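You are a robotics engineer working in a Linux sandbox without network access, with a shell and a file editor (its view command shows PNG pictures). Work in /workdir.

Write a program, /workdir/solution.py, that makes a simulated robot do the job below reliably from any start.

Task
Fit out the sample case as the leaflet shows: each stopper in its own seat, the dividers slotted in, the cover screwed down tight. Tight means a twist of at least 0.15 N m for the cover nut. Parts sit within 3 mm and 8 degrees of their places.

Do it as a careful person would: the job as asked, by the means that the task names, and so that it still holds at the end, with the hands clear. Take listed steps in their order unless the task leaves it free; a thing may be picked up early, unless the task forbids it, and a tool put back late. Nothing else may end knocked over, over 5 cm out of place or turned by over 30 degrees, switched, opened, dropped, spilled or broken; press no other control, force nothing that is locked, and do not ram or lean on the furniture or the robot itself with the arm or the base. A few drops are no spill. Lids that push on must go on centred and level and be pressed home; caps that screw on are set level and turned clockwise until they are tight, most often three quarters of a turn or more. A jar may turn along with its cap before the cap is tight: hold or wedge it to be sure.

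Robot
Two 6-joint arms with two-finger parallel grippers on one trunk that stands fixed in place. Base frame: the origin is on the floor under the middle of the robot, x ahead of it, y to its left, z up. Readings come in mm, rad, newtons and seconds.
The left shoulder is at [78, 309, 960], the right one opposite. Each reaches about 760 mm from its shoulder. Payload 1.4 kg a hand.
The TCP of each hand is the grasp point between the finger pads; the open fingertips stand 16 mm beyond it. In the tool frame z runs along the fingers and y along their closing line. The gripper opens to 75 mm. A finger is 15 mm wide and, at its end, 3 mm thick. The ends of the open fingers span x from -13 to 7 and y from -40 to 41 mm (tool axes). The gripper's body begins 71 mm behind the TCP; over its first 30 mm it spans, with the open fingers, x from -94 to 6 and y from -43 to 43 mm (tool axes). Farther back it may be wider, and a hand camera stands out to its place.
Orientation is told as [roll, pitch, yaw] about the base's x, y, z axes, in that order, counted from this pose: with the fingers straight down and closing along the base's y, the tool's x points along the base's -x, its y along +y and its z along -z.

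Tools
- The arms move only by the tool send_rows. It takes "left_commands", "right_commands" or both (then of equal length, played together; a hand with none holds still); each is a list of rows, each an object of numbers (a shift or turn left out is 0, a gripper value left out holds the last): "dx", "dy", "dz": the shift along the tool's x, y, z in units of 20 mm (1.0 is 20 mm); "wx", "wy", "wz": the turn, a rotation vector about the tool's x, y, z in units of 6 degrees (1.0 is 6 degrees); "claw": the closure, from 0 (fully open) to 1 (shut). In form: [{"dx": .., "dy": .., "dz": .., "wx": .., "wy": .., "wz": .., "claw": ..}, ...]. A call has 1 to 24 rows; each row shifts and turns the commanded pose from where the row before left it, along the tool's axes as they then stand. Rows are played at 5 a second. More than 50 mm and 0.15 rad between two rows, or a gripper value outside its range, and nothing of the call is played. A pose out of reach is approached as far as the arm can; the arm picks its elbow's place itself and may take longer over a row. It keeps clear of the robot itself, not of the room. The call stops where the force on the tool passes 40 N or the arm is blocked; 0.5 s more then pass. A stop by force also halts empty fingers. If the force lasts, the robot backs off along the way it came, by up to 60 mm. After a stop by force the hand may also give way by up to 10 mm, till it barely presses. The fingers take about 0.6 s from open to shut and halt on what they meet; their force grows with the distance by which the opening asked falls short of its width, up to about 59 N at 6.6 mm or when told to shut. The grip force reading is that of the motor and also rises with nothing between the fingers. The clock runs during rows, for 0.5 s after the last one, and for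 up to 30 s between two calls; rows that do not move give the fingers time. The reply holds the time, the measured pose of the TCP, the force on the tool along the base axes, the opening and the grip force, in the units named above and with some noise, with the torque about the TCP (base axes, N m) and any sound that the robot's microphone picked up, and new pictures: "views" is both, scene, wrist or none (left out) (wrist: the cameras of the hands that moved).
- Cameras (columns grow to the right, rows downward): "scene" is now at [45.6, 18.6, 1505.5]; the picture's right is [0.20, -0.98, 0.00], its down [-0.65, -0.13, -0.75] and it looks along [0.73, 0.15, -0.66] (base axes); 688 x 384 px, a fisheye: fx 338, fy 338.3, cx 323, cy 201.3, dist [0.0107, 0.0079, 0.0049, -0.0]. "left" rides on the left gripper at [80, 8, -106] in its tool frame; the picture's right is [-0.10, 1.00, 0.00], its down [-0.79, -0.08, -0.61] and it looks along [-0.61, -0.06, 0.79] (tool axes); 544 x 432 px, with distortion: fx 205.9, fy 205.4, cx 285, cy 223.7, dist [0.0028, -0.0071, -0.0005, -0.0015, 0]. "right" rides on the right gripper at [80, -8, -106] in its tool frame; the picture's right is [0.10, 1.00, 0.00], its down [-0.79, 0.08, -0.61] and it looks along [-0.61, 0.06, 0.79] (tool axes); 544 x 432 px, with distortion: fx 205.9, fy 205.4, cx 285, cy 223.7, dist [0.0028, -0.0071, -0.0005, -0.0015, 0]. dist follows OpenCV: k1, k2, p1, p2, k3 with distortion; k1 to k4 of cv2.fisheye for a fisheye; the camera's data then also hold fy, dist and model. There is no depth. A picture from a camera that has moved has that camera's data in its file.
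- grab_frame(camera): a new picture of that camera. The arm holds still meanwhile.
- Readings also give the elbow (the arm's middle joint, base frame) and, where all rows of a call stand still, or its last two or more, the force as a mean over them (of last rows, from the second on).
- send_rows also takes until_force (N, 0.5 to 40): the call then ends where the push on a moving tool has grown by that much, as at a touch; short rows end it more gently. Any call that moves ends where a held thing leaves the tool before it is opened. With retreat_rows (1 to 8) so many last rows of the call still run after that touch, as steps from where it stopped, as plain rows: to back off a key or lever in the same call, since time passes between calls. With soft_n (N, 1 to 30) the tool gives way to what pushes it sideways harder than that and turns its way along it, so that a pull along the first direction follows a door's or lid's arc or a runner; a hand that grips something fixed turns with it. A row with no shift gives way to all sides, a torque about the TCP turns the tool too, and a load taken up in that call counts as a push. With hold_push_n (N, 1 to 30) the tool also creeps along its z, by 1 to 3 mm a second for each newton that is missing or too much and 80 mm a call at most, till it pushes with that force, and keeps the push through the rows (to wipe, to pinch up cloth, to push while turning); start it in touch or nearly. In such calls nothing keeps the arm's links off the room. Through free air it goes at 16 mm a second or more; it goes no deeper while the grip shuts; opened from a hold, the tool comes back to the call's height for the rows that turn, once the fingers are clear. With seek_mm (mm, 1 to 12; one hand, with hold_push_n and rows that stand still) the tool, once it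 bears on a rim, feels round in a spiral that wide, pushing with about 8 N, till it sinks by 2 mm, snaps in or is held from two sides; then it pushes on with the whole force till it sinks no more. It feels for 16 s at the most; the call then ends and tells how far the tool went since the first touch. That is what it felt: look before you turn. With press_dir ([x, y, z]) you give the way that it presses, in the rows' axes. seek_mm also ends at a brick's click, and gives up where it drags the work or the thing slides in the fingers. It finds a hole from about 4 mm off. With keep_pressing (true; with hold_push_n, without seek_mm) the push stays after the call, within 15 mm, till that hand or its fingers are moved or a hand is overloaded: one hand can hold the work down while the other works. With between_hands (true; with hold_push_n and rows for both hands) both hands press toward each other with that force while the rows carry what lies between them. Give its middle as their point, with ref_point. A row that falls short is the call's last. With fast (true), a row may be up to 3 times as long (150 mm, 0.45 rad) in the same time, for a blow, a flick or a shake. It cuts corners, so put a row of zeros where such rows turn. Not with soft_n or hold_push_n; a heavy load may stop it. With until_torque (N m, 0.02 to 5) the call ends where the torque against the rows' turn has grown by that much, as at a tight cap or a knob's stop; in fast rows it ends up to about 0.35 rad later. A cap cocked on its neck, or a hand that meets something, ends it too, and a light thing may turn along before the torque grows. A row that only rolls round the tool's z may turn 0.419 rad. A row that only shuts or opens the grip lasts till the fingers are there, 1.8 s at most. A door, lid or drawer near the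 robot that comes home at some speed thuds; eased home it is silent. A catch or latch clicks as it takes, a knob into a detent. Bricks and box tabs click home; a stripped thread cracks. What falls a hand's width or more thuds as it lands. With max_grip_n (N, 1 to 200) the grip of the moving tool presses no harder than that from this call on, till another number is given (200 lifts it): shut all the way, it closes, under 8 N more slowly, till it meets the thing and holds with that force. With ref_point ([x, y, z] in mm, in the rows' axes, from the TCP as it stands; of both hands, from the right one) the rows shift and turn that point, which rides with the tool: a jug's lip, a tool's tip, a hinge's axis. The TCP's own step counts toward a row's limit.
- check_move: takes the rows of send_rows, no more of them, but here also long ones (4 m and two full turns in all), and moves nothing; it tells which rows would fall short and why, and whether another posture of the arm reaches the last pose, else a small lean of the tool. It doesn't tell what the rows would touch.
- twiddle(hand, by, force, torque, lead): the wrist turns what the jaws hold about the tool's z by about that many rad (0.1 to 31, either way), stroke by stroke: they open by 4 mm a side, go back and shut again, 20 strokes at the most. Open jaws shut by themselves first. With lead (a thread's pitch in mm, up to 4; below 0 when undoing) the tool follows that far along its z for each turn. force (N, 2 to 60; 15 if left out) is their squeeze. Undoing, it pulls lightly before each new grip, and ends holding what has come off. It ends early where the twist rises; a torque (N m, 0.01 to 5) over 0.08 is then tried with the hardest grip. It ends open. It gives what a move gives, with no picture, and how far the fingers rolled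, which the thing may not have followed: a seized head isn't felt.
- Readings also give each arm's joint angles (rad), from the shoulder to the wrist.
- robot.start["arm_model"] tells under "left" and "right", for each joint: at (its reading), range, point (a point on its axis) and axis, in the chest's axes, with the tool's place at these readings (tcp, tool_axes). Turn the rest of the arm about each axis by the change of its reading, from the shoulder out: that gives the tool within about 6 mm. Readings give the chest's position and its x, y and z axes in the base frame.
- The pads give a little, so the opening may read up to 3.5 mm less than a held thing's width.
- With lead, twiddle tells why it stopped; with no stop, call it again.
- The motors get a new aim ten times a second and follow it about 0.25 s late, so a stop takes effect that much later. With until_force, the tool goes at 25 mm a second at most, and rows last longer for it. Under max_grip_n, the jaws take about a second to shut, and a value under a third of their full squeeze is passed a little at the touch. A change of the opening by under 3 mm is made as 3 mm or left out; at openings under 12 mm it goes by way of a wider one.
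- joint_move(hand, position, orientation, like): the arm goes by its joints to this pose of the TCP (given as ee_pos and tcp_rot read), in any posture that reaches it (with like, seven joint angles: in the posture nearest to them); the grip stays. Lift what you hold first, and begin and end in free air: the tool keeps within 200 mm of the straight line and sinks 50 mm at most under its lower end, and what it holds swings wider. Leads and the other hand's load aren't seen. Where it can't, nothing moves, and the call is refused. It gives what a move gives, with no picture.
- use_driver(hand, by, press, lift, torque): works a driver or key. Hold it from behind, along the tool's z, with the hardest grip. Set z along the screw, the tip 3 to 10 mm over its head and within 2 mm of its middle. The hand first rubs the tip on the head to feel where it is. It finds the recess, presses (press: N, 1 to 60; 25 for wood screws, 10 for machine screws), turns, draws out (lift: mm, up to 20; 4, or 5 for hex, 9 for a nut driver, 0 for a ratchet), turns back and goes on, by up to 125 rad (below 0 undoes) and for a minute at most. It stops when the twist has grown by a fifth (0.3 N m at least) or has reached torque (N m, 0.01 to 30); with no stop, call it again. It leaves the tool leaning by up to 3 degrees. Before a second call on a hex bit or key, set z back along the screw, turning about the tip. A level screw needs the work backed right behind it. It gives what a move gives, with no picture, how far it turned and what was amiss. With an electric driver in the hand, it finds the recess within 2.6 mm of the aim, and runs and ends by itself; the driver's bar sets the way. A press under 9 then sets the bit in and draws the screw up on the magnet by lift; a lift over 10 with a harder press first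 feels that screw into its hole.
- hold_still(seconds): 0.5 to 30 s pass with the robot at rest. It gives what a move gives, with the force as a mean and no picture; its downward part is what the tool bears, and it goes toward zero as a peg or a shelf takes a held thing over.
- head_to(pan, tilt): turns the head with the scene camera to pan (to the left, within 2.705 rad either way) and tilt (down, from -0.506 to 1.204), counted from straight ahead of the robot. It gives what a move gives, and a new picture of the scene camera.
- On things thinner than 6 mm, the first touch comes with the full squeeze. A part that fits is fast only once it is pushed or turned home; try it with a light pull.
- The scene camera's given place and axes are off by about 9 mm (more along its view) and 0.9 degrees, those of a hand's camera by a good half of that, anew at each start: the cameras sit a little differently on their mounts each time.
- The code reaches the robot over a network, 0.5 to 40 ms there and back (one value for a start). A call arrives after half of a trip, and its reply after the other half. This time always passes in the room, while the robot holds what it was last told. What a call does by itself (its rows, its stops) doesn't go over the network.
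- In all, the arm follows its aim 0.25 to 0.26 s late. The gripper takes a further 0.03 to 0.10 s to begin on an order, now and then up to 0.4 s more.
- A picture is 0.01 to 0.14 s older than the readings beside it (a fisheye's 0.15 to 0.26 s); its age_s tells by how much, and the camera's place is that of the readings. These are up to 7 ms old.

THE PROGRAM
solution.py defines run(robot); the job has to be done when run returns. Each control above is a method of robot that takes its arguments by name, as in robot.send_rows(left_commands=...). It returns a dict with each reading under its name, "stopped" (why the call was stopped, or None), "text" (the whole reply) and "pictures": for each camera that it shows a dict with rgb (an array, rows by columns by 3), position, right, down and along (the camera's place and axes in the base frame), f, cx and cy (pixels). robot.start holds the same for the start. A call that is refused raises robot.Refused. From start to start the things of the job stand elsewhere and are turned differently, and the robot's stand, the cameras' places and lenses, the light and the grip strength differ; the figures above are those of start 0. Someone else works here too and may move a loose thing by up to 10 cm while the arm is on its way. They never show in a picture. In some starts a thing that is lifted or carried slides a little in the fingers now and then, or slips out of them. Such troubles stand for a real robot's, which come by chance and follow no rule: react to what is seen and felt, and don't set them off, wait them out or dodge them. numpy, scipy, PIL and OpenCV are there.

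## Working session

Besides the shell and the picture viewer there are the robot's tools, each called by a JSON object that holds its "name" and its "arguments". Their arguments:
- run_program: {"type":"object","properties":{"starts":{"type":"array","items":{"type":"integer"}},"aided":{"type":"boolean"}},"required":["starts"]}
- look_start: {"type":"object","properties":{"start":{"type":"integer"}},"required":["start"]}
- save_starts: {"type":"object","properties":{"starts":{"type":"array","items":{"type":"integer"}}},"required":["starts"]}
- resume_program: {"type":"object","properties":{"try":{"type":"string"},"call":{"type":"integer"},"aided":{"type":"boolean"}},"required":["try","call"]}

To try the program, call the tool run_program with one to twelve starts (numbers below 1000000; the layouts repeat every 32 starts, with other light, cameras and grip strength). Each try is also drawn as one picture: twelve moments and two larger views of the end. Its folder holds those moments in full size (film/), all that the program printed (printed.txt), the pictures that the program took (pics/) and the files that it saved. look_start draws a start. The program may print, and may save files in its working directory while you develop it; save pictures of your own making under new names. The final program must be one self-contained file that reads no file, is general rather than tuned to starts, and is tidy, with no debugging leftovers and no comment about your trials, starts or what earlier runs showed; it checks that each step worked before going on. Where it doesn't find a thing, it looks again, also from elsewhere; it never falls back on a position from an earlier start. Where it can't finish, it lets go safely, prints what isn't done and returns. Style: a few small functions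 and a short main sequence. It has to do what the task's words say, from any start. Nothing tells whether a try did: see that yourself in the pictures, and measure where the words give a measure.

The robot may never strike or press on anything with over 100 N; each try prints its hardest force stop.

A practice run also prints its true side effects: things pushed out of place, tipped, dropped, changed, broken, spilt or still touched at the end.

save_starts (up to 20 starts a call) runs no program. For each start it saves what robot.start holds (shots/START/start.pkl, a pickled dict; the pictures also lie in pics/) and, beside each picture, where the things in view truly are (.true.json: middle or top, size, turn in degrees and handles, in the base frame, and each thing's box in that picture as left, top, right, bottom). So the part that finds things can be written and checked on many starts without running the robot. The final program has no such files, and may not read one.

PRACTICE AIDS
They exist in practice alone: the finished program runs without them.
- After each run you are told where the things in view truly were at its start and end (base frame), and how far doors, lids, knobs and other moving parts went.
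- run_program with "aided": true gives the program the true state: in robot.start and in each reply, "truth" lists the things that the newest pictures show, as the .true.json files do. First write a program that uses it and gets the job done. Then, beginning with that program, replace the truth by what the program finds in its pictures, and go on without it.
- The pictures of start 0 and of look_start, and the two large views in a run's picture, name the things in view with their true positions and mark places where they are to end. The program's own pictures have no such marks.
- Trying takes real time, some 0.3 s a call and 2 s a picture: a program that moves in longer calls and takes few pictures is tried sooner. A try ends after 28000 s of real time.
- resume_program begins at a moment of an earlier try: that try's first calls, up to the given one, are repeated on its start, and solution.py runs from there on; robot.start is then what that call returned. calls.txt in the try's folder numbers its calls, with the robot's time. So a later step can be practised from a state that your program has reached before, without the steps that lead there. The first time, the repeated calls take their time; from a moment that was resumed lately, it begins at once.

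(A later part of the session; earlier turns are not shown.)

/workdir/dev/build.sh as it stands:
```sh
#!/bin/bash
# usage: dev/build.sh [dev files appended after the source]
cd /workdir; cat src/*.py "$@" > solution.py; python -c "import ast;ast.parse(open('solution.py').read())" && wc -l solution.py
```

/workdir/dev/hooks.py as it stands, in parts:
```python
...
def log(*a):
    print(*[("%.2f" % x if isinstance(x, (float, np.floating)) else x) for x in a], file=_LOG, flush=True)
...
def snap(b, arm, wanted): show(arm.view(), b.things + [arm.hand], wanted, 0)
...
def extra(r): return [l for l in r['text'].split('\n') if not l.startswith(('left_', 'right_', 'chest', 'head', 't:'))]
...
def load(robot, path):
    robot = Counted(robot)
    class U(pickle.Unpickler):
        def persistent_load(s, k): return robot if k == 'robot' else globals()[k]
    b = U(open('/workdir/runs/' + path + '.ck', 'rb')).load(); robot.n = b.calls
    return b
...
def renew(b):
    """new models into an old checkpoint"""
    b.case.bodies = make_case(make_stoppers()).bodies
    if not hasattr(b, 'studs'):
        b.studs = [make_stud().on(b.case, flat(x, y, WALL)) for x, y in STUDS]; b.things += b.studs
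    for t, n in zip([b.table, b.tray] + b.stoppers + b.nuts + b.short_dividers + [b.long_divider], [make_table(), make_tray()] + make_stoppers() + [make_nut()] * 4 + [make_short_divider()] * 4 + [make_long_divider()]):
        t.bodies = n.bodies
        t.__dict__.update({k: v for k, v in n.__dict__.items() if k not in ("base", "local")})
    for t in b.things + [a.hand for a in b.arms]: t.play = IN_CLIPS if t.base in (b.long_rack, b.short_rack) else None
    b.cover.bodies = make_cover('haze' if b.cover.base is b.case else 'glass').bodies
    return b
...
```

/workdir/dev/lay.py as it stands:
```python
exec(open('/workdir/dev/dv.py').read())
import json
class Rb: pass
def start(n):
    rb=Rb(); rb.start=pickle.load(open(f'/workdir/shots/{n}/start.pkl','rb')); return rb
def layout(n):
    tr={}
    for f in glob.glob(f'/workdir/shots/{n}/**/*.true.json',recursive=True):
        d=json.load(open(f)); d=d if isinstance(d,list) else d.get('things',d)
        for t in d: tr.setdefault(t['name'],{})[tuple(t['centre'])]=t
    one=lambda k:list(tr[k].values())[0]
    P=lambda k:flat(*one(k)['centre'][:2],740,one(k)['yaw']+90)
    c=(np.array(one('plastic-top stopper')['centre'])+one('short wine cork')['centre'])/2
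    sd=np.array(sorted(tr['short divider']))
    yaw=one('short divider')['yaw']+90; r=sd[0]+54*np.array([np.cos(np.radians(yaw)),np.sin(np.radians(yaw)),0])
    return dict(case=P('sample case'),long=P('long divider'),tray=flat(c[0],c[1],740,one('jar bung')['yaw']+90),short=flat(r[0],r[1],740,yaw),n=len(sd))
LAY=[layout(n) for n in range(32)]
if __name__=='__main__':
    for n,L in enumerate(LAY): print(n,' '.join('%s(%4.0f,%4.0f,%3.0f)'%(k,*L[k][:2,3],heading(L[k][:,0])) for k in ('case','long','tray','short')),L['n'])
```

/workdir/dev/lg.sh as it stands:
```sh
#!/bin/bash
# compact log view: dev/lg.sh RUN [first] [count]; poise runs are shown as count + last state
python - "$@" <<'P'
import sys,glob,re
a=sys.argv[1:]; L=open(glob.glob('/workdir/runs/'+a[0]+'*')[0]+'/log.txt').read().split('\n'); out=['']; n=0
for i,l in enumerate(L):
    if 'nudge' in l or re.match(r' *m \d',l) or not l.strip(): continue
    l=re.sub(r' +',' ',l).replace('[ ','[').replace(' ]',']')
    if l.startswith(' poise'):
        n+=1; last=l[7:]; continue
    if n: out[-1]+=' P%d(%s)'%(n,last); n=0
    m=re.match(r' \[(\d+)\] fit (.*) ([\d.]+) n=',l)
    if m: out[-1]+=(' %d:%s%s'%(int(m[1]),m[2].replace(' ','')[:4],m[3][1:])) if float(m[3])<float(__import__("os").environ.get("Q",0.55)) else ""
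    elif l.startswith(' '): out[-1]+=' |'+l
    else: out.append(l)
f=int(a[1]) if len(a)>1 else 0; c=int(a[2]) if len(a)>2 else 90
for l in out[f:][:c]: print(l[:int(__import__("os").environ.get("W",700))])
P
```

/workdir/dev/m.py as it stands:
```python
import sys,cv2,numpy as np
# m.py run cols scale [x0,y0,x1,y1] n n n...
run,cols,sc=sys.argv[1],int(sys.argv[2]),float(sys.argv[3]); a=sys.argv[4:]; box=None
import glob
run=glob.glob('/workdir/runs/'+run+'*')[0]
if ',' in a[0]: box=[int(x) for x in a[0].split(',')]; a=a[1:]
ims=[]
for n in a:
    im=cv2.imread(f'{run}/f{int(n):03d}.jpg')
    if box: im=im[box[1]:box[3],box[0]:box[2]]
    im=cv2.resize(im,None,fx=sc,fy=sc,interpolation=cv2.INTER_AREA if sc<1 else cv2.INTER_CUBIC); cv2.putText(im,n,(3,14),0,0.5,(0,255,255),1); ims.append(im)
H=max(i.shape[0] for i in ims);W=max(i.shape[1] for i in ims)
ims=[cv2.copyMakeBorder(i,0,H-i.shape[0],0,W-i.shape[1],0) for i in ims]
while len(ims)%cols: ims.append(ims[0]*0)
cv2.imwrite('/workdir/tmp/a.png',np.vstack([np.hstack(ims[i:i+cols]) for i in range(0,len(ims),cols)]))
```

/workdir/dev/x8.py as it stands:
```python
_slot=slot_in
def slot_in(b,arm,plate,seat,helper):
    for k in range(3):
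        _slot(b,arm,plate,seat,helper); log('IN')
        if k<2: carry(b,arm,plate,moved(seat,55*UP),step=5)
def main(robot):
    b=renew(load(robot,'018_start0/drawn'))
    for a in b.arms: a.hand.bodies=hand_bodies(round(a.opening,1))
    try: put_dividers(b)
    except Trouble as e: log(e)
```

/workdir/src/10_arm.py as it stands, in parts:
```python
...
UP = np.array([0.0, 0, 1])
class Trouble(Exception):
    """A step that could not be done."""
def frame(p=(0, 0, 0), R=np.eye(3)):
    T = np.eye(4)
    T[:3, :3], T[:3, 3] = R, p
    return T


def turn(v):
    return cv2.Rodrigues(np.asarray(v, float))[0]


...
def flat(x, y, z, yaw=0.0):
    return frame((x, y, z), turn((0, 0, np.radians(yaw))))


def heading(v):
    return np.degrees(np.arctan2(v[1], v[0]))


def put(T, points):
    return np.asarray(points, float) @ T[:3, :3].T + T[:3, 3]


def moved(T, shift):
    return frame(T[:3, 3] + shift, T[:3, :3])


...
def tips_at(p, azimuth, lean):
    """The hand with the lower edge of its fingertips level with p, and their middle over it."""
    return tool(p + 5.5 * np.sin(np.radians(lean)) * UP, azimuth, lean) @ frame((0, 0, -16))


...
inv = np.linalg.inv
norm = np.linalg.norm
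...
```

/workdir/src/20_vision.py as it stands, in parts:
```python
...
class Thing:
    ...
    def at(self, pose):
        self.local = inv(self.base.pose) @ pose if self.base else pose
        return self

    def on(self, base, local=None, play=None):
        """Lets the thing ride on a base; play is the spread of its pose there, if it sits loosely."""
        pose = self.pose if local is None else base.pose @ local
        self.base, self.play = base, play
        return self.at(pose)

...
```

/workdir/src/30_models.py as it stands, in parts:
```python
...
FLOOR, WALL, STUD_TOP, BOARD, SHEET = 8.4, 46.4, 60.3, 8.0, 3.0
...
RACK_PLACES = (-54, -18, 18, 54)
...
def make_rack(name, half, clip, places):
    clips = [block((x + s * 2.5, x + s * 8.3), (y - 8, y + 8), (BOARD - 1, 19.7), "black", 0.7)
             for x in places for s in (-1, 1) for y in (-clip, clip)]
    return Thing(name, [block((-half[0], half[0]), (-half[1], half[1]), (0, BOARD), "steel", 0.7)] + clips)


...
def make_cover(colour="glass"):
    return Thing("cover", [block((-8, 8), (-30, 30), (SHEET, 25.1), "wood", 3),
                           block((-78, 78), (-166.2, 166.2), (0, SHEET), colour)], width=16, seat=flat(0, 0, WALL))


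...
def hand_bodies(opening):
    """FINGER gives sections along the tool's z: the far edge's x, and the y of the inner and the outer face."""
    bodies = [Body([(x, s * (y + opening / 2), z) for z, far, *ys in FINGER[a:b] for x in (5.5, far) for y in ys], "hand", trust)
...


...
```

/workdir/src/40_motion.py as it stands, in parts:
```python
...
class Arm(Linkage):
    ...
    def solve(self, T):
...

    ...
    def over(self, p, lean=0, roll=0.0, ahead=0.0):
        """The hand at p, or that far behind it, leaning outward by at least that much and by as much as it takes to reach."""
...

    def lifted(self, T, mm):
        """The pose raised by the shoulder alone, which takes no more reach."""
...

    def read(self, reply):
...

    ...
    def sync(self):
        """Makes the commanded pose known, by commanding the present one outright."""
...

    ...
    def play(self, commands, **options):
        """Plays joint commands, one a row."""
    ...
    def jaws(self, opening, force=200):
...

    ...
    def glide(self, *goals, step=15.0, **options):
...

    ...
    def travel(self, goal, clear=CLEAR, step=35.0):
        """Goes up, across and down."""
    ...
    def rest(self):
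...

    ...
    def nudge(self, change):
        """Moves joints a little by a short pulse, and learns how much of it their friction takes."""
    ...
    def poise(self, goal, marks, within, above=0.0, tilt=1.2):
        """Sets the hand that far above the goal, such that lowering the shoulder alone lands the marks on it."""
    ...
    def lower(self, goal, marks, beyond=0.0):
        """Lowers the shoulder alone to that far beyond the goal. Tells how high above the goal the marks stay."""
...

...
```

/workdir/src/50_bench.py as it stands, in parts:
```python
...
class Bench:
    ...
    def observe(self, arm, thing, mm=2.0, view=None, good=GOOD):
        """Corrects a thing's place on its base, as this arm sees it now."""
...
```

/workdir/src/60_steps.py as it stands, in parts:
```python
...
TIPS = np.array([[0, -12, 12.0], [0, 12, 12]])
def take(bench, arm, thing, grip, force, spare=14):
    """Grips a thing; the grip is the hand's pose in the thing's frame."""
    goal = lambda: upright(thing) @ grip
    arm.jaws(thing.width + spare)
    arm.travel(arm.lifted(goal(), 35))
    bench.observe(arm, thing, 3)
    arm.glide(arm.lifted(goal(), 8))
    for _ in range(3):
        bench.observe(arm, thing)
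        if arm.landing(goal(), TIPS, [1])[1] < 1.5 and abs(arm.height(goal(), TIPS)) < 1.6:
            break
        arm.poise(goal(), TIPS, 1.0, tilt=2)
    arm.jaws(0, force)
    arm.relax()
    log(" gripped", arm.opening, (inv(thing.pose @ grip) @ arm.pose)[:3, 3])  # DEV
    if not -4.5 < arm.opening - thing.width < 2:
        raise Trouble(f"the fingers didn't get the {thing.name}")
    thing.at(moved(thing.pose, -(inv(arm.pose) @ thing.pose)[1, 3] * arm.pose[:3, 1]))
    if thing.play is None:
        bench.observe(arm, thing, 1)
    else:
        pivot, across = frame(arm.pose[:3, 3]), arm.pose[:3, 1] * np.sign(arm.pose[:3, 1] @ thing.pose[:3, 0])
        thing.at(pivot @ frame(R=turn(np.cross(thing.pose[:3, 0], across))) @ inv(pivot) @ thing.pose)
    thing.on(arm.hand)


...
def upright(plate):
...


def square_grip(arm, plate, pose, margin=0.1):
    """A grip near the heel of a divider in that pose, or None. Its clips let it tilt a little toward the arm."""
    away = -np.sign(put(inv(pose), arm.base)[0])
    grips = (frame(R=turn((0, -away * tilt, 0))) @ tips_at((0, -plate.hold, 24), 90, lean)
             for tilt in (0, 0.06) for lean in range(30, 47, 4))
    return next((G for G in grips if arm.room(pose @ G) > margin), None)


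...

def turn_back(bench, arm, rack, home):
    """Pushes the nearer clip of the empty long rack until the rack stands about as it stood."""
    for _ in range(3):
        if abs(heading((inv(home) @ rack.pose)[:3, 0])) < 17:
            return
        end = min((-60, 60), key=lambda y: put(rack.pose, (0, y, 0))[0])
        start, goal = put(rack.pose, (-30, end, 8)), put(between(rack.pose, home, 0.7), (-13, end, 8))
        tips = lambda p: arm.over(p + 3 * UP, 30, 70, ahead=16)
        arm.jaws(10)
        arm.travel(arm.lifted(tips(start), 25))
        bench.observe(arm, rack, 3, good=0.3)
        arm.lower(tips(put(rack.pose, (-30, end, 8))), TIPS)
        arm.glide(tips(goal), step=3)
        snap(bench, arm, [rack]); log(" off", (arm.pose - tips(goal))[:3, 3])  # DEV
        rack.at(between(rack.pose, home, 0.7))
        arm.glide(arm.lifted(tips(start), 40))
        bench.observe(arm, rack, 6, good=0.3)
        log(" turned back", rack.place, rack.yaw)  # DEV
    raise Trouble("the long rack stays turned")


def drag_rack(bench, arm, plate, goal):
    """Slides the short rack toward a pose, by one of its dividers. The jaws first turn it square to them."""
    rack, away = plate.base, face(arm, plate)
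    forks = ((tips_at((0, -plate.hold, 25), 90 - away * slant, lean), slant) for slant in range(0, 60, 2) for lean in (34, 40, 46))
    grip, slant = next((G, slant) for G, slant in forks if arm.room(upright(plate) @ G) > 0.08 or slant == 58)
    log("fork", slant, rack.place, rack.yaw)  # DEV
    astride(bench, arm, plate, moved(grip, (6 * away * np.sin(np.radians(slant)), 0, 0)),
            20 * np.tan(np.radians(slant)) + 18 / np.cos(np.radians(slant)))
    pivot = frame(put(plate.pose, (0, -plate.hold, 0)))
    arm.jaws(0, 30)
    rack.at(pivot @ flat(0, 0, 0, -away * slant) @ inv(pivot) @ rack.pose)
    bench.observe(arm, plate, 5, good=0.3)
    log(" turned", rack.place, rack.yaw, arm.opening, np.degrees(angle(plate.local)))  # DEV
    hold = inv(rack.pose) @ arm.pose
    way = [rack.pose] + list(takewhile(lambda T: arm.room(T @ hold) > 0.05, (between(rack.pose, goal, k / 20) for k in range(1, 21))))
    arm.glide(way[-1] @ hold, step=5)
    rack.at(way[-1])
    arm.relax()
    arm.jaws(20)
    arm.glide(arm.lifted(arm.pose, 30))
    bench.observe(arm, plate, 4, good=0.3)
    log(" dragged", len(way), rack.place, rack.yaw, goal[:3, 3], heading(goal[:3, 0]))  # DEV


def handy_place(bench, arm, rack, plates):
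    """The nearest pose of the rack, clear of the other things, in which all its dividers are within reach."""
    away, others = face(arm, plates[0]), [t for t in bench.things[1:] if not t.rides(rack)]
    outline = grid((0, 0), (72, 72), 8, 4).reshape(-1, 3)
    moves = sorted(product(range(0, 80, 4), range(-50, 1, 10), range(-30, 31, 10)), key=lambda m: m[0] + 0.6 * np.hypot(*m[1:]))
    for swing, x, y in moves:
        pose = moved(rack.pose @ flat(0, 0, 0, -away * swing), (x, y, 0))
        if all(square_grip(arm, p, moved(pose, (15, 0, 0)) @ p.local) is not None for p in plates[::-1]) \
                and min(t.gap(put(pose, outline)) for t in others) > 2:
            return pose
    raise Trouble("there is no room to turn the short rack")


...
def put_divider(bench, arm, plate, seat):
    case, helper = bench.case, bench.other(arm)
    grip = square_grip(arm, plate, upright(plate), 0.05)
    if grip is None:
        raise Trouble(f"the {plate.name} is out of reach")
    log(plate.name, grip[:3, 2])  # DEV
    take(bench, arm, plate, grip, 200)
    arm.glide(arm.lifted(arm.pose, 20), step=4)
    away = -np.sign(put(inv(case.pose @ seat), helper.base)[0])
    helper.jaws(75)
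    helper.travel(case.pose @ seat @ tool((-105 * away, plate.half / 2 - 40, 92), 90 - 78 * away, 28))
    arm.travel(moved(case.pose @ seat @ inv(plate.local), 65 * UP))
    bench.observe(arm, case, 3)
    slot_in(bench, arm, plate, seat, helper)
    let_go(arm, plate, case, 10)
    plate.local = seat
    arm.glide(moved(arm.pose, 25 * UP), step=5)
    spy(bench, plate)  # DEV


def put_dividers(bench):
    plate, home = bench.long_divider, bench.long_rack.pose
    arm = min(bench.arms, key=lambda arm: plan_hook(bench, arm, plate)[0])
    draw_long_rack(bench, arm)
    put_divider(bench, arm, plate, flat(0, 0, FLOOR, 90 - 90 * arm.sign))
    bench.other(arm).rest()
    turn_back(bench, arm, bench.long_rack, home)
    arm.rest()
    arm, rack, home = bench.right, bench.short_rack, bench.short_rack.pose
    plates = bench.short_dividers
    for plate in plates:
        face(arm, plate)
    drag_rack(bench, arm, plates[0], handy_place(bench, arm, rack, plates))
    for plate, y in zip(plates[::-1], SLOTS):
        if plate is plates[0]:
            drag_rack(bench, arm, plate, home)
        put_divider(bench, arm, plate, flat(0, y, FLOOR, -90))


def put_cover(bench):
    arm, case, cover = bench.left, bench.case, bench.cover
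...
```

```bash
cd /workdir && python - <<'P'
p='src/60_steps.py'; s=open(p).read()
s=s.replace("def square_grip(arm, plate, pose, margin=0.1):","def square_grip(arm, plate, pose, margin=0.2):")
s=s.replace('''    grips = (frame(R=turn((0, -away * tilt, 0))) @ tips_at((0, -plate.hold, 24), 90, lean)
             for tilt in (0, 0.06) for lean in range(30, 47, 4))''','''    grips = (frame(R=turn((0, -away * tilt, 0))) @ tips_at((0, -plate.hold, 24), 90, lean)
             for tilt in (0, 0.06) for lean in range(30, 45, 2))''')
s=s.replace("grip = square_grip(arm, plate, upright(plate), 0.05)","grip = square_grip(arm, plate, upright(plate), 0.17)")
s=s.replace("moved(pose, (15, 0, 0)) @ p.local","moved(pose, (10, 0, 0)) @ p.local")
open(p,'w').write(s)
P
cat dev/r2.py; dev/build.sh dev/hooks.py dev/x8.py; time python dev/r2.py
```

```text
exec(open('/workdir/dev/dv.py').read()); __name__='x'; exec(open('/workdir/dev/lay.py').read())
def mk(n):
    class A(Arm):
        def sync(s): pass
    rb=start(n); global Arm0
    b=Bench.__new__(Bench); g=globals(); old=g['Arm']; g['Arm']=A; Bench.__init__(b,rb); g['Arm']=old
    Y=LAY[n]; b.case.at(flat(440,0,740)); b.tray.at(Y['tray']); b.long_rack.at(Y['long']); b.short_rack.at(Y['short']); b.cover.at(flat(640,310,740,90))
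    b.things+=[b.case,b.tray,b.long_rack,b.short_rack,b.long_divider,b.cover]+b.short_dividers
    return b
for n in range(32):
    b=mk(n); t=time.time(); o=[]
    b.long_rack.at(moved(b.long_rack.pose,(5,0,0)))
    for a in b.arms:
        c,G,w,sh=plan_hook(b,a,b.long_divider); o.append('%s %.0f'%(a.side[0],c)+(' sw%d'%next(y for y in range(60) if square_grip(a,b.long_divider,swung(upright(b.long_divider),-face(a,b.long_divider)*y)) is not None) if G is not None else ''))
    t1=time.time()-t; t=time.time(); a=b.right; P=b.short_dividers; [face(a,p) for p in P]; home=b.short_rack.pose; b.things.remove(b.long_divider)
    try:
        H=handy_place(b,a,b.short_rack,P); d=inv(home)@H
        k=next(k for k in range(20,-1,-1) if square_grip(a,P[0],between(H,home,k/20)@P[0].local) is not None); e=inv(home)@between(H,home,k/20)
        o.append('short yaw %.0f -> turn %.0f shift %s left %.0f %.0f'%(heading(home[:,0]),heading(d[:,0]),(H-home)[:2,3].round(),heading(e[:,0]),norm(e[:2,3])))
    except Trouble as e: o.append(str(e))
    print(n,*o,'%.1f %.1f'%(t1,time.time()-t))
1455 solution.py
0 l 70 sw21 r 76 sw23 short yaw -28 -> turn -32 shift [0. 0.] left 0 0 0.2 0.2
1 l 94 sw28 r inf short yaw 24 -> turn 36 shift [0. 0.] left -0 0 0.4 0.2
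2 l 72 sw21 r inf short yaw 7 -> turn 52 shift [0. 0.] left 13 0 0.3 0.4
3 l 91 sw28 r inf short yaw 34 -> turn 24 shift [0. 0.] left 0 0 0.3 0.1
4 l inf r 85 sw26 short yaw 15 -> turn 44 shift [0. 0.] left 7 0 0.3 0.3
5 l inf r 84 sw26 short yaw 33 -> turn 36 shift [0. 0.] left -0 0 0.3 0.2
6 l 114 sw33 r 69 sw21 short yaw -12 -> turn -48 shift [0. 0.] left -5 0 0.3 0.4
7 l 101 sw30 r 76 sw23 short yaw 18 -> turn 56 shift [-20. -10.] left 22 9 0.2 0.7
8 l inf r 86 sw27 short yaw 13 -> turn 48 shift [0. 0.] left 12 0 0.3 0.4
9 l 109 sw32 r 78 sw24 short yaw -5 -> turn 60 shift [0. 0.] left 21 0 0.2 0.6
10 l 101 sw30 r 107 sw30 short yaw 21 -> turn 44 shift [0. 0.] left 4 0 0.4 0.3
11 l 92 sw28 r inf short yaw -26 -> turn -32 shift [0. 0.] left 0 0 0.3 0.2
12 l 94 sw28 r 80 sw25 short yaw -16 -> turn -56 shift [0. 0.] left -14 0 0.2 0.5
13 l inf r 90 sw27 short yaw -24 -> turn -48 shift [-10.   0.] left -10 2 0.4 0.5
14 l 92 sw28 r inf short yaw 26 -> turn 36 shift [0. 0.] left -0 0 0.4 0.2
15 l 105 sw31 r 91 sw28 short yaw -28 -> turn -28 shift [0. 0.] left 0 0 0.3 0.1
16 l inf r 76 sw23 short yaw -33 -> turn -44 shift [0. 0.] left -2 0 0.3 0.3
17 l 113 sw33 r 82 sw26 short yaw 26 -> turn 36 shift [0. 0.] left -0 0 0.3 0.2
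18 l 59 sw17 r 62 sw17 short yaw 19 -> turn 48 shift [0. 0.] left 7 0 0.1 0.4
19 l inf r 111 sw32 short yaw -13 -> turn -52 shift [0. 0.] left -16 0 0.3 0.4
20 l 89 sw27 r 90 sw27 short yaw 6 -> turn 56 shift [0. 0.] left 20 0 0.2 0.5
21 l inf r 76 sw23 short yaw 8 -> turn 44 shift [0. 0.] left 11 0 0.4 0.3
22 l inf r 78 sw24 short yaw -15 -> turn -40 shift [0. 0.] left -4 0 0.3 0.3
23 l 80 sw25 r 111 sw33 short yaw 36 -> turn 40 shift [0. 0.] left 0 0 0.2 0.3
24 l 101 sw30 r 80 sw25 short yaw -8 -> turn -60 shift [0. 0.] left -21 0 0.3 0.6
25 l inf r 108 sw30 short yaw 10 -> turn 56 shift [0. 0.] left 20 0 0.4 0.5
26 l inf r 75 sw23 short yaw -6 -> turn -64 shift [0. 0.] left -26 0 0.2 0.6
27 l 70 sw20 r 114 sw33 short yaw 2 -> turn 72 shift [0. 0.] left 32 0 0.3 0.7
28 l 80 sw25 r inf short yaw -16 -> turn -44 shift [0. 0.] left -7 0 0.2 0.3
29 l 103 sw31 r inf short yaw 0 -> turn -60 shift [0. 0.] left -21 0 0.3 0.6
30 l 74 sw23 r 76 sw23 short yaw 15 -> turn 40 shift [0. 0.] left 4 0 0.2 0.3
31 l inf r 53 sw15 short yaw 9 -> turn 52 shift [0. 0.] left 13 0 0.3 0.5
real	0m25.806s
user	0m25.676s
sys	0m0.205s
```

```bash
cd /workdir && python - <<'P'
p='src/60_steps.py'; s=open(p).read()
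a=s.index('def turn_back('); b=s.index('def drag_rack(')
s=s[:a]+'''def turn_back(bench, arm, rack, home):
    """Pushes on a clip of an empty rack until the rack is turned about as it was."""
    tips = lambda clip, way, mm: arm.over(put(rack.pose, clip + mm * way + 11 * UP), 30, 70, ahead=16)
    for _ in range(5):
        off = heading((inv(rack.pose) @ home)[:3, 0])
        log(" off home", off, rack.place - home[:3, 3])  # DEV
        if abs(off) < 20:
            return
        lever = lambda clip, way: np.sign(off) * np.cross(clip, way)[2]
        pushes = [push for push in product(rack.clips, np.vstack([np.eye(3)[:2], -np.eye(3)[:2]])) if lever(*push) > 50]
        clip, way = min(pushes, key=lambda push: norm(put(rack.pose, push[0]) - arm.base) + push[0] @ push[1])
        swing, behind = min(abs(off) - 11, 15), (rack.corners[:, :2] ** 2).sum(1).max() / lever(clip, way)
        arm.jaws(10)
        arm.travel(arm.lifted(tips(clip, way, -28), 25))
        bench.observe(arm, rack, 3, good=0.3)
        arm.poise(tips(clip, way, -28), TIPS, 3, 15, tilt=4)
        arm.lower(tips(clip, way, -28), TIPS)
        back, goal = arm.lifted(tips(clip, way, -24), 45), tips(clip, way, np.radians(swing) * (behind + lever(clip, way)) - 13)
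        arm.glide(goal, step=4)
        snap(bench, arm, [rack]); log(" off", (arm.pose - goal)[:3, 3])  # DEV
        pivot = frame(np.sign(off) * behind * np.cross(UP, way))
        rack.at(rack.pose @ pivot @ flat(0, 0, 0, np.sign(off) * swing) @ inv(pivot))
        arm.glide(back)
        bench.observe(arm, rack, 6, good=0.3)
    raise Trouble(f"the {rack.name} stays turned")


'''+s[b:]
s=s.replace('''        put_divider(bench, arm, plate, flat(0, y, FLOOR, -90))
''','''        put_divider(bench, arm, plate, flat(0, y, FLOOR, -90))
    bench.left.rest()
    turn_back(bench, arm, rack, home)
''')
open(p,'w').write(s)
p='src/30_models.py'; s=open(p).read()
s=s.replace('''(0, BOARD), "steel", 0.7)] + clips)''','''(0, BOARD), "steel", 0.7)] + clips,
                 clips=np.array(list(product(places, (-clip, clip), [0]))))''')
open(p,'w').write(s)
p='dev/hooks.py'; s=open(p).read()
s=s.replace('''    b.cover.bodies = make_cover('haze' if''','''    b.long_rack.clips = make_rack("", (18, 70), 60, (0,)).clips; b.short_rack.clips = make_rack("", (72, 55), 45, RACK_PLACES).clips
    b.cover.bodies = make_cover('haze' if''')
open(p,'w').write(s)
P
dev/build.sh dev/hooks.py dev/x8.py
```

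```text
1465 solution.py
```

{"name": "resume_program", "arguments": {"try": "018_start0", "call": 171, "aided": true}}

```text
start 0: the program ran to its end; ended at 927 s after 643 calls; force stops 0; side effects: show cross is still touched; picture: runs/034_start0/film.png
truly, at the start (base frame, mm): sample case middle [582.0, 12.0, 770.0], turned -90.0 degrees; long wine cork middle [457.0, -399.0, 760.0], turned -95.0 degrees; natural wine cork middle [470.0, -246.0, 760.0], turned -95.0 degrees; fat sparkling cork middle [452.0, -450.0, 763.0], turned -95.0 degrees; dark granule cork middle [465.0, -297.0, 759.0], turned -95.0 degrees; short wine cork middle [461.0, -348.0, 759.0], turned -95.0 degrees; plastic-top stopper middle [533.0, -354.0, 764.0], turned -95.0 degrees; wood-top stopper middle [524.0, -456.0, 765.0], turned -95.0 degrees; jar bung middle [542.0, -253.0, 760.0], turned -95.0 degrees; metal-top stopper middle [537.0, -303.0, 764.0], turned -95.0 degrees; tapered flask cork middle [528.0, -405.0, 764.0], turned -95.0 degrees; long divider middle [705.0, -27.0, 766.0], turned -88.0 degrees; short divider middle [642.0, -307.0, 766.0], turned -118.0 degrees; short divider middle [673.0, -324.0, 766.0], turned -118.0 degrees; short divider middle [705.0, -341.0, 766.0], turned -118.0 degrees; short divider middle [737.0, -358.0, 766.0], turned -118.0 degrees
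truly, at the end (base frame, mm): sample case middle [448.0, -9.0, 770.0], turned -95.0 degrees; long wine cork middle [457.0, -399.0, 760.0], turned -95.0 degrees; natural wine cork middle [470.0, -246.0, 760.0], turned -95.0 degrees; fat sparkling cork middle [452.0, -450.0, 763.0], turned -95.0 degrees; dark granule cork middle [465.0, -297.0, 759.0], turned -95.0 degrees; short wine cork middle [461.0, -348.0, 759.0], turned -95.0 degrees; plastic-top stopper middle [533.0, -354.0, 764.0], turned -95.0 degrees; wood-top stopper middle [524.0, -456.0, 765.0], turned -95.0 degrees; jar bung middle [542.0, -253.0, 760.0], turned -95.0 degrees; metal-top stopper middle [537.0, -303.0, 764.0], turned -95.0 degrees; tapered flask cork middle [528.0, -405.0, 764.0], turned -95.0 degrees; long divider middle [448.0, -9.0, 766.0], turned -95.0 degrees; short divider middle [660.0, -287.0, 766.0], turned -148.0 degrees; short divider middle [678.0, -318.0, 766.0], turned -147.0 degrees; short divider middle [698.0, -348.0, 766.0], turned -147.0 degrees; short divider middle [458.0, 83.0, 812.0], turned 176.0 degrees
```

```bash
cd /workdir; dev/lg.sh 034
```

```text
 | rack [704.47 -15.15 740.] 2.62 [-0.01 0.24 8.] [-1.4 0. 179.99] | true [705. -27. 766.] -88.00
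hook left 68.19 [-0.34 0.73 -0.59] 42 [-62.61 -13.13 0.] P1(1.34 1.13 h 23.5) 3:long.00 | off [-4.4 -0.16 8.] 4:long.00 | off [-2.12 4.65 -10.52] | rack [692.42 -18.03 740.] 19.92 [0.01 1.23 8.] [-5.71 0. 179.91] | true [691. -29. 766.] -71.00
hook left 14.65 [-0.15 0.57 -0.81] 30 [-18.41 -7.36 0.] 6:long.41 P3(0.34 1.71 h 26.6) 8:long.00 | off [-0.68 -0.53 -2.03] 9:long.00 | off [-1.85 4.1 -9.08] | rack [686.81 -19.83 740.] 25.09 [0.1 -0.11 8.01] [0.73 -0. 180.] | true [687. -30. 766.] -66.00
long divider [0. 0.67 -0.74] P16(0.36 0.70 h -2.8) P5(0.92 1.89 h 0.8) P5(0.37 1.01 h -0.4) | gripped 3.10 [0.44 0.55 0.1]
try 3 324.80 P6(0.28 0.49 h 6.7) P3(0.71 0.19 h 3.6) P2(0.67 0.84 h 5.2) | blind [2. -2.3 -3.6] [2.5 -2.2 3.6] | sunk [1.6 -2.1 -2.3] [2.1 -2.1 4.] [437. 5.5] | blind [-1.9 -3.6 -5.8] [0.5 -3.5 2.7] | sunk [-1.8 -3.7 -6.9] [0.7 -3.6 2.] [437.2 5.4] | blind [-5.5 -3.6 -11.5] [-1.3 -3.4 -1.1] | sunk [-4. -3.6 -11.9] [-0.8 -3.3 -0.2] [438.2 5.6]
try 4 346.80 P3(0.46 0.37 h 6.6) | blind [0.3 -1.5 -6.1] [0.2 -1.4 3.4] | sunk [0.2 -1. -5.1] [0.2 -0.9 4.] [438.1 5.9] | blind [-1.8 1.4 -5.1] [-2.4 1.4 -0.6] | sunk [-2.3 0.8 -7.2] [-2.8 0.9 -0.4] [437.6 5.7]
try 5 357.80 P3(0.51 0.18 h 7.2) P3(0.54 0.47 h 4.2) | blind [0.9 -1.8 -6.2] [0.7 -1.7 4.3] | sunk [0.2 -1.9 -5.8] [0.4 -1.7 5.] [438.2 5.9] | blind [-1.1 0.3 -17.1] [0.3 0.4 -10.5] | sunk [-1.4 0.5 -17.] [0.3 0.6 -10.9] [438. 6.4] | blind [0.6 0.7 -39.] [-0. 0.7 -38.6] 76:long.43 77:long.44 | sunk [0.7 0.4 -37.2] [0.2 0.4 -37.3] [438.1 6.4]
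IN
try 3 378.50 P3(0.84 0.92 h 5.0) | blind [1. -1.4 -4.] [0.5 -1.3 2.7] | sunk [0.6 -1.3 -3.4] [-0. -1.2 3.3] [438.2 5.8] | blind [-3.8 -1.9 -8.] [-2. -1.8 -0.7] | sunk [-1.8 -1. -9.1] [-1.6 -0.9 -0.4] [439.4 6.9]
try 4 388.50 P4(0.29 0.55 h 5.6) | blind [3.8 0.2 -3.5] [2.2 0.3 3.5] | sunk [3.3 0.7 -1.7] [1.9 0.8 3.6] [439.4 7.2] | blind [-0.5 -0.6 -3.5] [-1.7 -0.5 4.1] | sunk [-1.4 -0.8 -3.5] [-1.6 -0.7 3.9] [439. 6.6] | blind [-3.4 0.5 -7.1] [-4. 0.6 -1.] | sunk [-2.4 0.7 -8.5] [-4.1 0.8 -0.4] [439.5 7.1]
try 5 405.70 P2(0.11 0.96 h 4.6) | blind [1.2 -1.4 -8.6] [1.4 -1.2 2.8] | sunk [0.7 -1. -7.2] [1. -0.9 2.7] [439.8 7.2] | blind [-0.5 0.5 -17.8] [0.1 0.6 -10.9] | sunk [-1.1 0.3 -19.2] [0.1 0.4 -11.1] [439.5 7.4] | blind [1.4 2.1 -39.4] [-0.2 2.1 -38.5] 126:long.43 127:long.43 | sunk [0.3 1. -37.3] [0.3 1. -37.2] [439.1 6.1]
IN
try 3 423.10 P7(0.66 0.49 h 6.5) P3(0.56 1.04 h 6.3) | blind [3.3 -2. -11.7] [1.8 -1.5 4.2] | sunk [0.9 -2.2 -10.6] [1. -1.8 4.2] [439.8 6.9] | blind [-2.5 1.1 -7.2] [-3.9 1.2 -1.1] | sunk [-2.6 -0.1 -9.4] [-4.2 0. -0.5] [439.5 6.2]
try 4 440.40 P4(0.62 1.13 h 4.5) | blind [1.5 -2.4 -9.4] [1.1 -2.1 3.3] | sunk [1. -2.5 -8.2] [0.7 -2.3 3.3] [439.5 5.9] | blind [-1.8 0.1 -8.1] [-3.3 0.1 -1.] | sunk [-2.6 -0.6 -11.] [-3.5 -0.4 -0.3] [439.1 5.6]
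try 5 452.60 P9(0.31 1.16 h 8.1) P5(0.45 1.14 h 7.4) P12(0.81 1.27 h 6.5) | blind [1.5 -0.9 -10.] [0.8 -0.7 1.2] | sunk [0.5 -1.3 -9.4] [0.2 -1.1 1.1] [440.5 7.4] | blind [0. 0.4 -17.8] [0. 0.5 -11.3] | sunk [-0.5 0.1 -17.7] [0.1 0.2 -10.9] [440.3 7.3] | blind [0.9 1.3 -38.8] [0.2 1.3 -38.1] 186:long.46 187:long.46 | sunk [-0.2 0.7 -37.5] [0.5 0.7 -37.3] [439.8 6.8]
IN | true [445. -3. 766.] -93.00 | off home -21.56 [-14.89 -6.59 0.] P7(1.06 2.41 h 17.1) 189:long.00 | off [-3.07 -1.53 2.38] | off home -9.06 [-1.15 -0.75 0.]
fork 0 [689.62 -319.04 740.] -26.86 191:shor.52 192:shor.47 P2(0.74 1.24 h 23.9) 193:shor.48 194:shor.45 | turned [693.4 -322.61 740.] -27.52 3.30 [0. -0.51 0.] 195:shor.27 196:shor.45 | dragged 21 [690.94 -322.62 740.] -57.02 [689.62 -319.04 740.] -58.86
short divider [0.04 0.67 -0.74] 197:shor.35 198:shor.47 199:shor.50 200:shor.48 P5(0.70 0.79 h 1.0) 201:shor.45 202:shor.51 P7(0.64 0.75 h 0.0) 203:shor.50 204:shor.49 | gripped 3.10 [-0.66 -1.02 0.99]
try 3 581.20 206:shor.01 207:shor.31 P5(0.80 0.71 h 5.6) 211:shor.01 212:shor.31 P3(0.58 0.35 h 5.3) 216:shor.08 217:shor.19 P5(0.39 0.77 h 5.6) 221:shor.01 222:shor.30 P5(0.79 0.30 h 8.1) | blind [0.4 -1.5 -0.] [-0. -1.2 9.4] | sunk [-2.1 -3.1 0.4] [-1.5 -2.7 10.9] [442.5 4.6] | blind [-0.6 -1.9 -2.5] [0.1 -1.6 7.] | sunk [-0.5 -2.7 -2.7] [0.3 -2.4 6.8] [443. 4.7]
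try 4 608.80 232:shor.01 233:shor.39 P3(0.57 0.47 h 8.6) 237:shor.01 238:shor.38 | blind [0.8 -1. 0.1] [0.1 -0.8 7.8] | sunk [0.3 -2.3 -2.3] [-0.3 -1.9 7.9] [443. 4.] | blind [0.5 -3. -5.4] [1.3 -2.6 4.8] | sunk [1.6 -2.6 -5.9] [2.3 -2.3 3.4] [442.7 4.8] | blind [-2.8 10.3 -1.6] [-3.4 10.3 -1.] 252:shor.53 | sunk [-1.3 11.8 -1.8] [-2.3 11.8 -0.5] [441.2 6.2]
try 5 630.80 253:shor.01 254:shor.22 P2(0.37 0.68 h 6.3) 258:shor.01 259:shor.36 | blind [1.1 -0.8 -2.4] [0.8 -0.4 8.4] | sunk [0.3 -0.8 -1.6] [0.2 -0.4 9.7] [441.6 5.9] | blind [0.6 2.9 -0.4] [0.4 3.2 7.9] | sunk [0.6 2.8 -0.5] [0.5 3. 7.2] [441.8 6.]
try 3 645.30 270:shor.01 271:shor.34 P7(0.72 1.24 h 8.6) 275:shor.11 276:shor.48 P15(0.20 1.03 h 3.4) 280:shor.24 281:shor.32 | blind [-1.3 0.3 -2.5] [-1.7 0.7 8.2] | sunk [-2.1 0.2 -1.8] [-2.2 0.6 8.7] [442.4 4.9] | blind [-1.7 2.1 0.8] [-2.4 2.4 9.] | sunk [-1.6 2.1 0.8] [-2.3 2.3 8.8] [442.4 5.]
try 5 678.70 291:shor.37 292:shor.36 P16(0.38 1.68 h 10.2) 296:shor.28 297:shor.36 P16(2.44 0.30 h 12.6) 301:shor.39 302:shor.47 P13(0.58 0.35 h 8.4) 306:shor.34 307:shor.51 P3(0.44 1.06 h 8.1) | blind [-1.8 -0. -2.2] [-2.3 0.4 9.6] | sunk [-2.3 -0.3 -1.6] [-2.9 0.3 10.8] [441.7 5.8] | blind [-0.9 4.8 2.1] [-1.8 5. 10.2] | sunk [-0.8 4.2 1.4] [-1.3 4.4 9.3] [441.9 6.]
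try 7 745.70 317:shor.26 318:shor.33 P15(0.33 0.30 h 8.6) 322:shor.48 323:shor.46 P16(1.99 0.21 h 8.7) 328:shor.50 P16(1.07 1.16 h 10.6) P9(0.79 0.42 h 8.6) | blind [-0.9 -2.1 -4.9] [-0.6 -1.6 6.7] | sunk [-1.8 -4.5 -5.9] [-1.5 -3.9 6.9] [443.2 4.6] | blind [-5.4 3. -2.5] [-3.8 3.1 0.9] | sunk [-6.9 -3.5 -2.9] [-2.1 -3.4 0.4] [447. 4.4]
try 4 824.10 344:shor.52 P15(0.78 1.34 h 7.2) 349:shor.48 350:shor.48 | blind [0.5 -1.5 -2.4] [0.9 -0.9 10.5] | sunk [-0.2 -2.2 -3.7] [0.1 -1.6 9.3] [447.3 4.4] | blind [-1.6 1.5 -11.7] [-1.1 1.7 -5.1] | sunk [-0.5 -0. -10.9] [0.6 0.1 -4.5] [448.3 5.7] | blind [-0.4 1.4 -29.7] [-0.5 1.4 -28.3] | sunk [-0.5 0.9 -28.8] [-0.3 0.9 -27.5] [448.7 5.6]
try 7 855.10 368:shor.36 369:shor.36 P16(2.07 1.04 h 8.0) 370:shor.41 374:shor.38 375:shor.39 P16(0.84 1.10 h 11.3) 376:shor.53 377:shor.52 381:shor.54 P16(0.47 1.53 h 8.7) 382:shor.53 383:shor.52 386:shor.46 387:shor.46 | blind [1.3 -2.2 -1.9] [1.2 -1.5 11.5] | sunk [1.2 -1.8 -0.6] [0.9 -1.2 12.4] [445.9 -1.2] | blind [-3.1 0.6 2.6] [-1.9 1. 12.6] 393:shor.44 394:shor.40 | sunk [-3.3 0.7 2.1] [-1.7 1. 12.3] [445.8 -1.2]
the short divider doesn't go into its slots
```

```bash
cd /workdir && python dev/m.py 034 2 0.9 270,60,820,620 206 208 345 348 && grep -n -A12 '\[205\]' runs/034*/log.txt | cut -c1-150
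```

```text
703:  [205] fit case 0.83 n=381
704-try 3 581.20
705-      m 0.00 w 0.02
706-  [206] fit short divi 0.01 n=31
707-      m 0.35 w 0.27
708-  [207] fit short divi 0.31 n=28
709-      m 0.86 w 0.77
710-  [208] fit case 0.82 n=410
711-      m 0.85 w 0.81
712-  [209] fit case 0.83 n=201
713-      m 0.85 w 0.79
714-  [210] fit short divi 0.82 n=69
715-   poise 10.34 1.82 h 13.7
```

View /workdir/tmp/a.png

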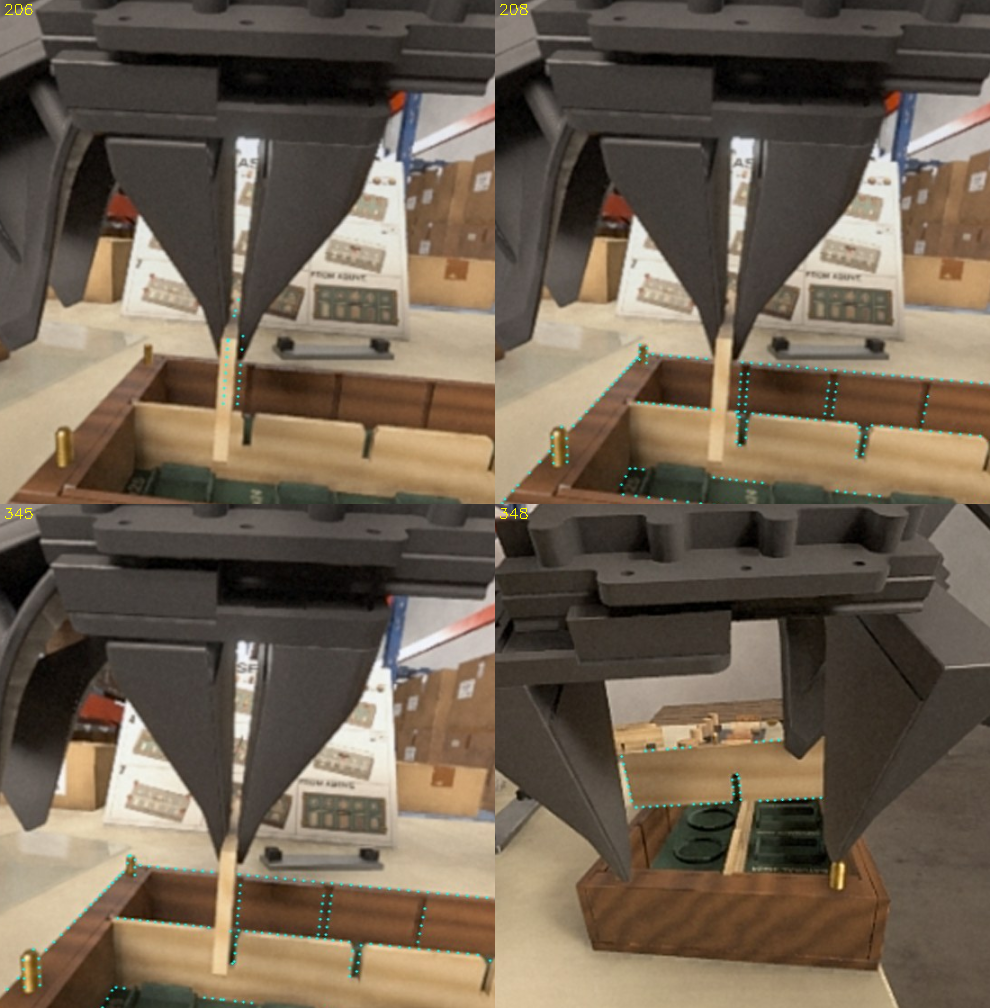

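```bash
cd /workdir && grep -n -A44 '\[295\]' runs/034*/log.txt | grep -E 'poise|nudge' | sed 's/  */ /g' | cut -c1-150 | head -34
```

```text
989- poise 5.92 1.50 h 1.1
990- nudge [ 0. -5.8 0. -23.01 -2.53 -2.51] [ 2.83 -2.4 -17.89 -17.24 -2.15 -2.46]
991- poise 2.94 0.50 h 9.7
992- nudge [ 0. 4.75 0. 12.29 -0. -0. ] [ 0.7 11.2 -17.59 25.87 1.47 1.41]
993- poise 1.13 1.19 h 7.4
994- nudge [ -2.9 -21.41 47.37 -42.74 -9.32 -0. ] [ -3.76 -20.17 34.97 -36.17 -7.73 0.13]
995- poise 2.19 0.12 h 9.0
996- nudge [ 0. 5.8 0. 5.04 5.88 -1.61] [ 2.46 7.79 -15.72 18.06 7.86 -1.59]
997- poise 0.74 0.85 h 9.2
998- nudge [ 0. 5.17 0. 2.86 -2.01 -0. ] [ 0.85 10.81 -24.82 23.2 -1.55 0.05]
999- poise 1.18 1.31 h 9.5
1000- nudge [ -2.9 -19.84 52.94 -47.83 -7.9 0. ] [ -2.54 -18.87 49.88 -46.77 -10.51 -0.53]
1001- poise 2.60 0.31 h 6.2
1002- nudge [ 0. 0. 0. 0. 10.11 0. ] [ 1.08 0.3 -14.7 7.89 16.27 0.67]
1003- poise 2.01 0.76 h 11.6
1004- nudge [ 0. 8.21 0. 8.1 -6.19 -0. ] [ 0.69 1.38 -14.58 17.59 -2.22 0.64]
1005- poise 1.37 0.91 h 13.9
1006- nudge [ 0. 13.48 0. 5.19 -4.01 -1.49] [ -1.47 17.76 -18.36 19.82 -3.97 -1.85]
1007- poise 0.94 1.32 h 8.5
1008- nudge [ -2.9 -20.4 50.71 -46.35 -7.47 1.83] [ -1.97 -10.05 23.55 -28.08 -5.69 3.54]
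1009- poise 2.64 0.26 h 8.1
1010- nudge [ 0. 0. 0. 8.36 4.74 -2.97] [ -0.76 0.67 -27.13 28.27 4.94 -1.39]
1011- poise 1.93 1.16 h 14.6
1012- nudge [ -1.78 -11.02 54.29 -46.54 -6.73 -0. ] [ -1.6 -14.43 42.3 -35.52 -8.83 0.51]
1013- poise 0.75 0.26 h 10.6
1014- nudge [ 0. 8.92 0. 0. 2.54 -0. ] [ -0.12 6.06 -14.95 15.77 1.92 -0.47]
1015- poise 0.27 0.68 h 11.1
1016- nudge [ 0. 9.61 0. 0. 0. -0. ] [ 0.23 11.51 -14.42 7.94 0.83 1.23]
1017- poise 1.89 0.73 h 9.2
1018- nudge [ 0. 4.7 0. 6.93 -0. -3.01] [ -0.84 6.09 -20.44 27.01 -0.64 -3.55]
1019- poise 0.38 1.68 h 10.2
1020- nudge [ 0. -20.25 61.8 -61.74 -0. 1.96] [ -0.54 -16.45 45.89 -43.8 -0.37 5.54]
1031- poise 1.76 0.49 h 8.7
1032- nudge [ 0. 3.84 0. 0. -7.18 -1.72] [ 0.24 0.88 -16.8 12.25 -8.99 -2.99]
```

```bash
cd /workdir && python - <<'P'
p='src/60_steps.py'; s=open(p).read()
old=s[s.index("    thing.at(moved(thing.pose, -(inv(arm.pose)"):s.index("    thing.on(arm.hand)\n")]
new='''    if thing.play is not None:      # the pads set a divider upright and square
        pivot, across = frame(arm.pose[:3, 3]), arm.pose[:3, 1] * np.sign(arm.pose[:3, 1] @ thing.pose[:3, 0])
        thing.at(pivot @ frame(R=turn(np.cross(thing.pose[:3, 0], across))) @ inv(pivot) @ thing.pose)
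    thing.at(moved(thing.pose, -(inv(arm.pose) @ thing.pose)[1, 3] * arm.pose[:3, 1]))
    if thing.play is None:
        bench.observe(arm, thing, 1)
'''
s=s.replace(old,new)
open(p,'w').write(s)
P
cat > dev/x9.py <<'P'
def main(robot):
    b=renew(load(robot,'018_start0/drawn')); a=b.right
    for x in b.arms: x.hand.bodies=hand_bodies(round(x.opening,1))
    def probe(tag):
        q0=a.q.copy(); o=[]
        for k in range(6):
            s=a.q.copy(); a.nudge(np.array([0,0.005,0,0.008,0.005,0])*(-1)**k); o.append(1000*(a.q-s)[2])
        log(tag,'elbow',q0[2],np.array(a.reply['right_joint angles'])[3]-a.q[2],np.round(o))
    for lean in (44,38,34):
        T=b.case.pose@flat(0,90,FLOOR+70,-90)@tips_at((0,-40,24),90,lean)
        log('lean',lean,a.solve(T))
        a.travel(T); probe('fresh')
        for k in range(4): a.glide(moved(T,(-15,5,10)),moved(T,(0,-5,-5)),T,step=2.5)
        probe('rows')
        a.sync(); probe('synced')
        a.play([a.q-[0,0,0.3,0,0,0]]*2+[a.solve(T)]); log(extra(a.reply)); a.glide(moved(T,(-15,5,10)),T); probe('clipped')
        a.sync(); a.glide(moved(T,(-15,5,10)),T); probe('synced')
P
dev/build.sh dev/hooks.py dev/x9.py
```

```text
1472 solution.py
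```

{"name": "resume_program", "arguments": {"try": "018_start0", "call": 171}}

```text
start 0: the program ran to its end; ended at 426 s after 124 calls; force stops 0; side effects: none; picture: runs/035_start0/film.png
truly, at the start (base frame, mm): sample case middle [582.0, 12.0, 770.0], turned -90.0 degrees; long wine cork middle [457.0, -399.0, 760.0], turned -95.0 degrees; natural wine cork middle [470.0, -246.0, 760.0], turned -95.0 degrees; fat sparkling cork middle [452.0, -450.0, 763.0], turned -95.0 degrees; dark granule cork middle [465.0, -297.0, 759.0], turned -95.0 degrees; short wine cork middle [461.0, -348.0, 759.0], turned -95.0 degrees; plastic-top stopper middle [533.0, -354.0, 764.0], turned -95.0 degrees; wood-top stopper middle [524.0, -456.0, 765.0], turned -95.0 degrees; jar bung middle [542.0, -253.0, 760.0], turned -95.0 degrees; metal-top stopper middle [537.0, -303.0, 764.0], turned -95.0 degrees; tapered flask cork middle [528.0, -405.0, 764.0], turned -95.0 degrees; long divider middle [705.0, -27.0, 766.0], turned -88.0 degrees; short divider middle [642.0, -307.0, 766.0], turned -118.0 degrees; short divider middle [673.0, -324.0, 766.0], turned -118.0 degrees; short divider middle [705.0, -341.0, 766.0], turned -118.0 degrees; short divider middle [737.0, -358.0, 766.0], turned -118.0 degrees
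truly, at the end (base frame, mm): sample case middle [443.0, -2.0, 770.0], turned -92.0 degrees; long wine cork middle [457.0, -399.0, 760.0], turned -95.0 degrees; natural wine cork middle [470.0, -246.0, 760.0], turned -95.0 degrees; fat sparkling cork middle [452.0, -450.0, 763.0], turned -95.0 degrees; plastic-top stopper middle [533.0, -354.0, 764.0], turned -95.0 degrees; wood-top stopper middle [524.0, -456.0, 765.0], turned -95.0 degrees; jar bung middle [542.0, -253.0, 760.0], turned -95.0 degrees; metal-top stopper middle [537.0, -303.0, 764.0], turned -95.0 degrees; tapered flask cork middle [528.0, -405.0, 764.0], turned -95.0 degrees; long divider middle [705.0, -27.0, 766.0], turned -88.0 degrees; short divider middle [642.0, -307.0, 766.0], turned -118.0 degrees; short divider middle [673.0, -324.0, 766.0], turned -118.0 degrees; short divider middle [705.0, -341.0, 766.0], turned -118.0 degrees; short divider middle [737.0, -358.0, 766.0], turned -118.0 degrees; case cover middle [581.0, 321.0, 753.0], turned -17.0 degrees; cover nut middle [405.0, 542.0, 746.0], turned -85.0 degrees
```

```bash
cd /workdir; dev/lg.sh 035; python - <<'P'
import pickle
s=pickle.load(open('/workdir/shots/0/start.pkl','rb'))
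print([j['range'] for j in s['arm_model']['right']['joints']] if 'joints' in s['arm_model']['right'] else s['arm_model']['right'].keys())
P
```

```text
lean 44 [0.99 0.74 1.39 0.57 2.18 0.9]
fresh elbow 1.38 0.00 [-3. 3. -8. 3. -4. 1.]
rows elbow 1.39 -0.00 [3. 1. 0. -4. 4. 2.]
synced elbow 1.39 0.00 [-6. 5. -3. 3. -0. -3.]
["right joints allow a turn about the tool's z of: [1.047, -2.967]"]
clipped elbow 1.39 0.00 [1. -0. 2. -1. -2. 1.]
synced elbow 1.38 0.00 [1. 0. -3. 3. 1. -2.]
lean 38 [0.96 0.78 1.27 0.7 2.09 0.91]
fresh elbow 1.28 0.00 [-1. 2. -2. 2. -2. -1.]
rows elbow 1.28 -0.00 [3. -1. 4. 2. 17. 6.]
synced elbow 1.31 0.00 [-1. 2. -1. 1. -2. -2.]
["right joints allow a turn about the tool's z of: [1.047, -2.967]"]
clipped elbow 1.28 -0.00 [2. -1. 1. -0. 2. -0.]
synced elbow 1.28 -0.00 [1. 0. -4. 6. 0. -1.]
lean 34 [0.94 0.82 1.19 0.79 2.03 0.91]
fresh elbow 1.20 0.00 [0. -2. 1. -1. 2. -1.]
rows elbow 1.18 -0.01 [-4. -1. 3. 1. -1. 1.]
synced elbow 1.18 -0.00 [1. -1. -1. 2. 1. 5.]
["right joints allow a turn about the tool's z of: [1.047, -2.967]"]
clipped elbow 1.19 0.00 [-1. -6. 3. -1. -0. 9.]
synced elbow 1.19 0.00 [1. -0. 3. -3. -0. -1.]
dict_keys(['at', 'range', 'point', 'axis', 'slides', 'tcp', 'tool_axes'])
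```

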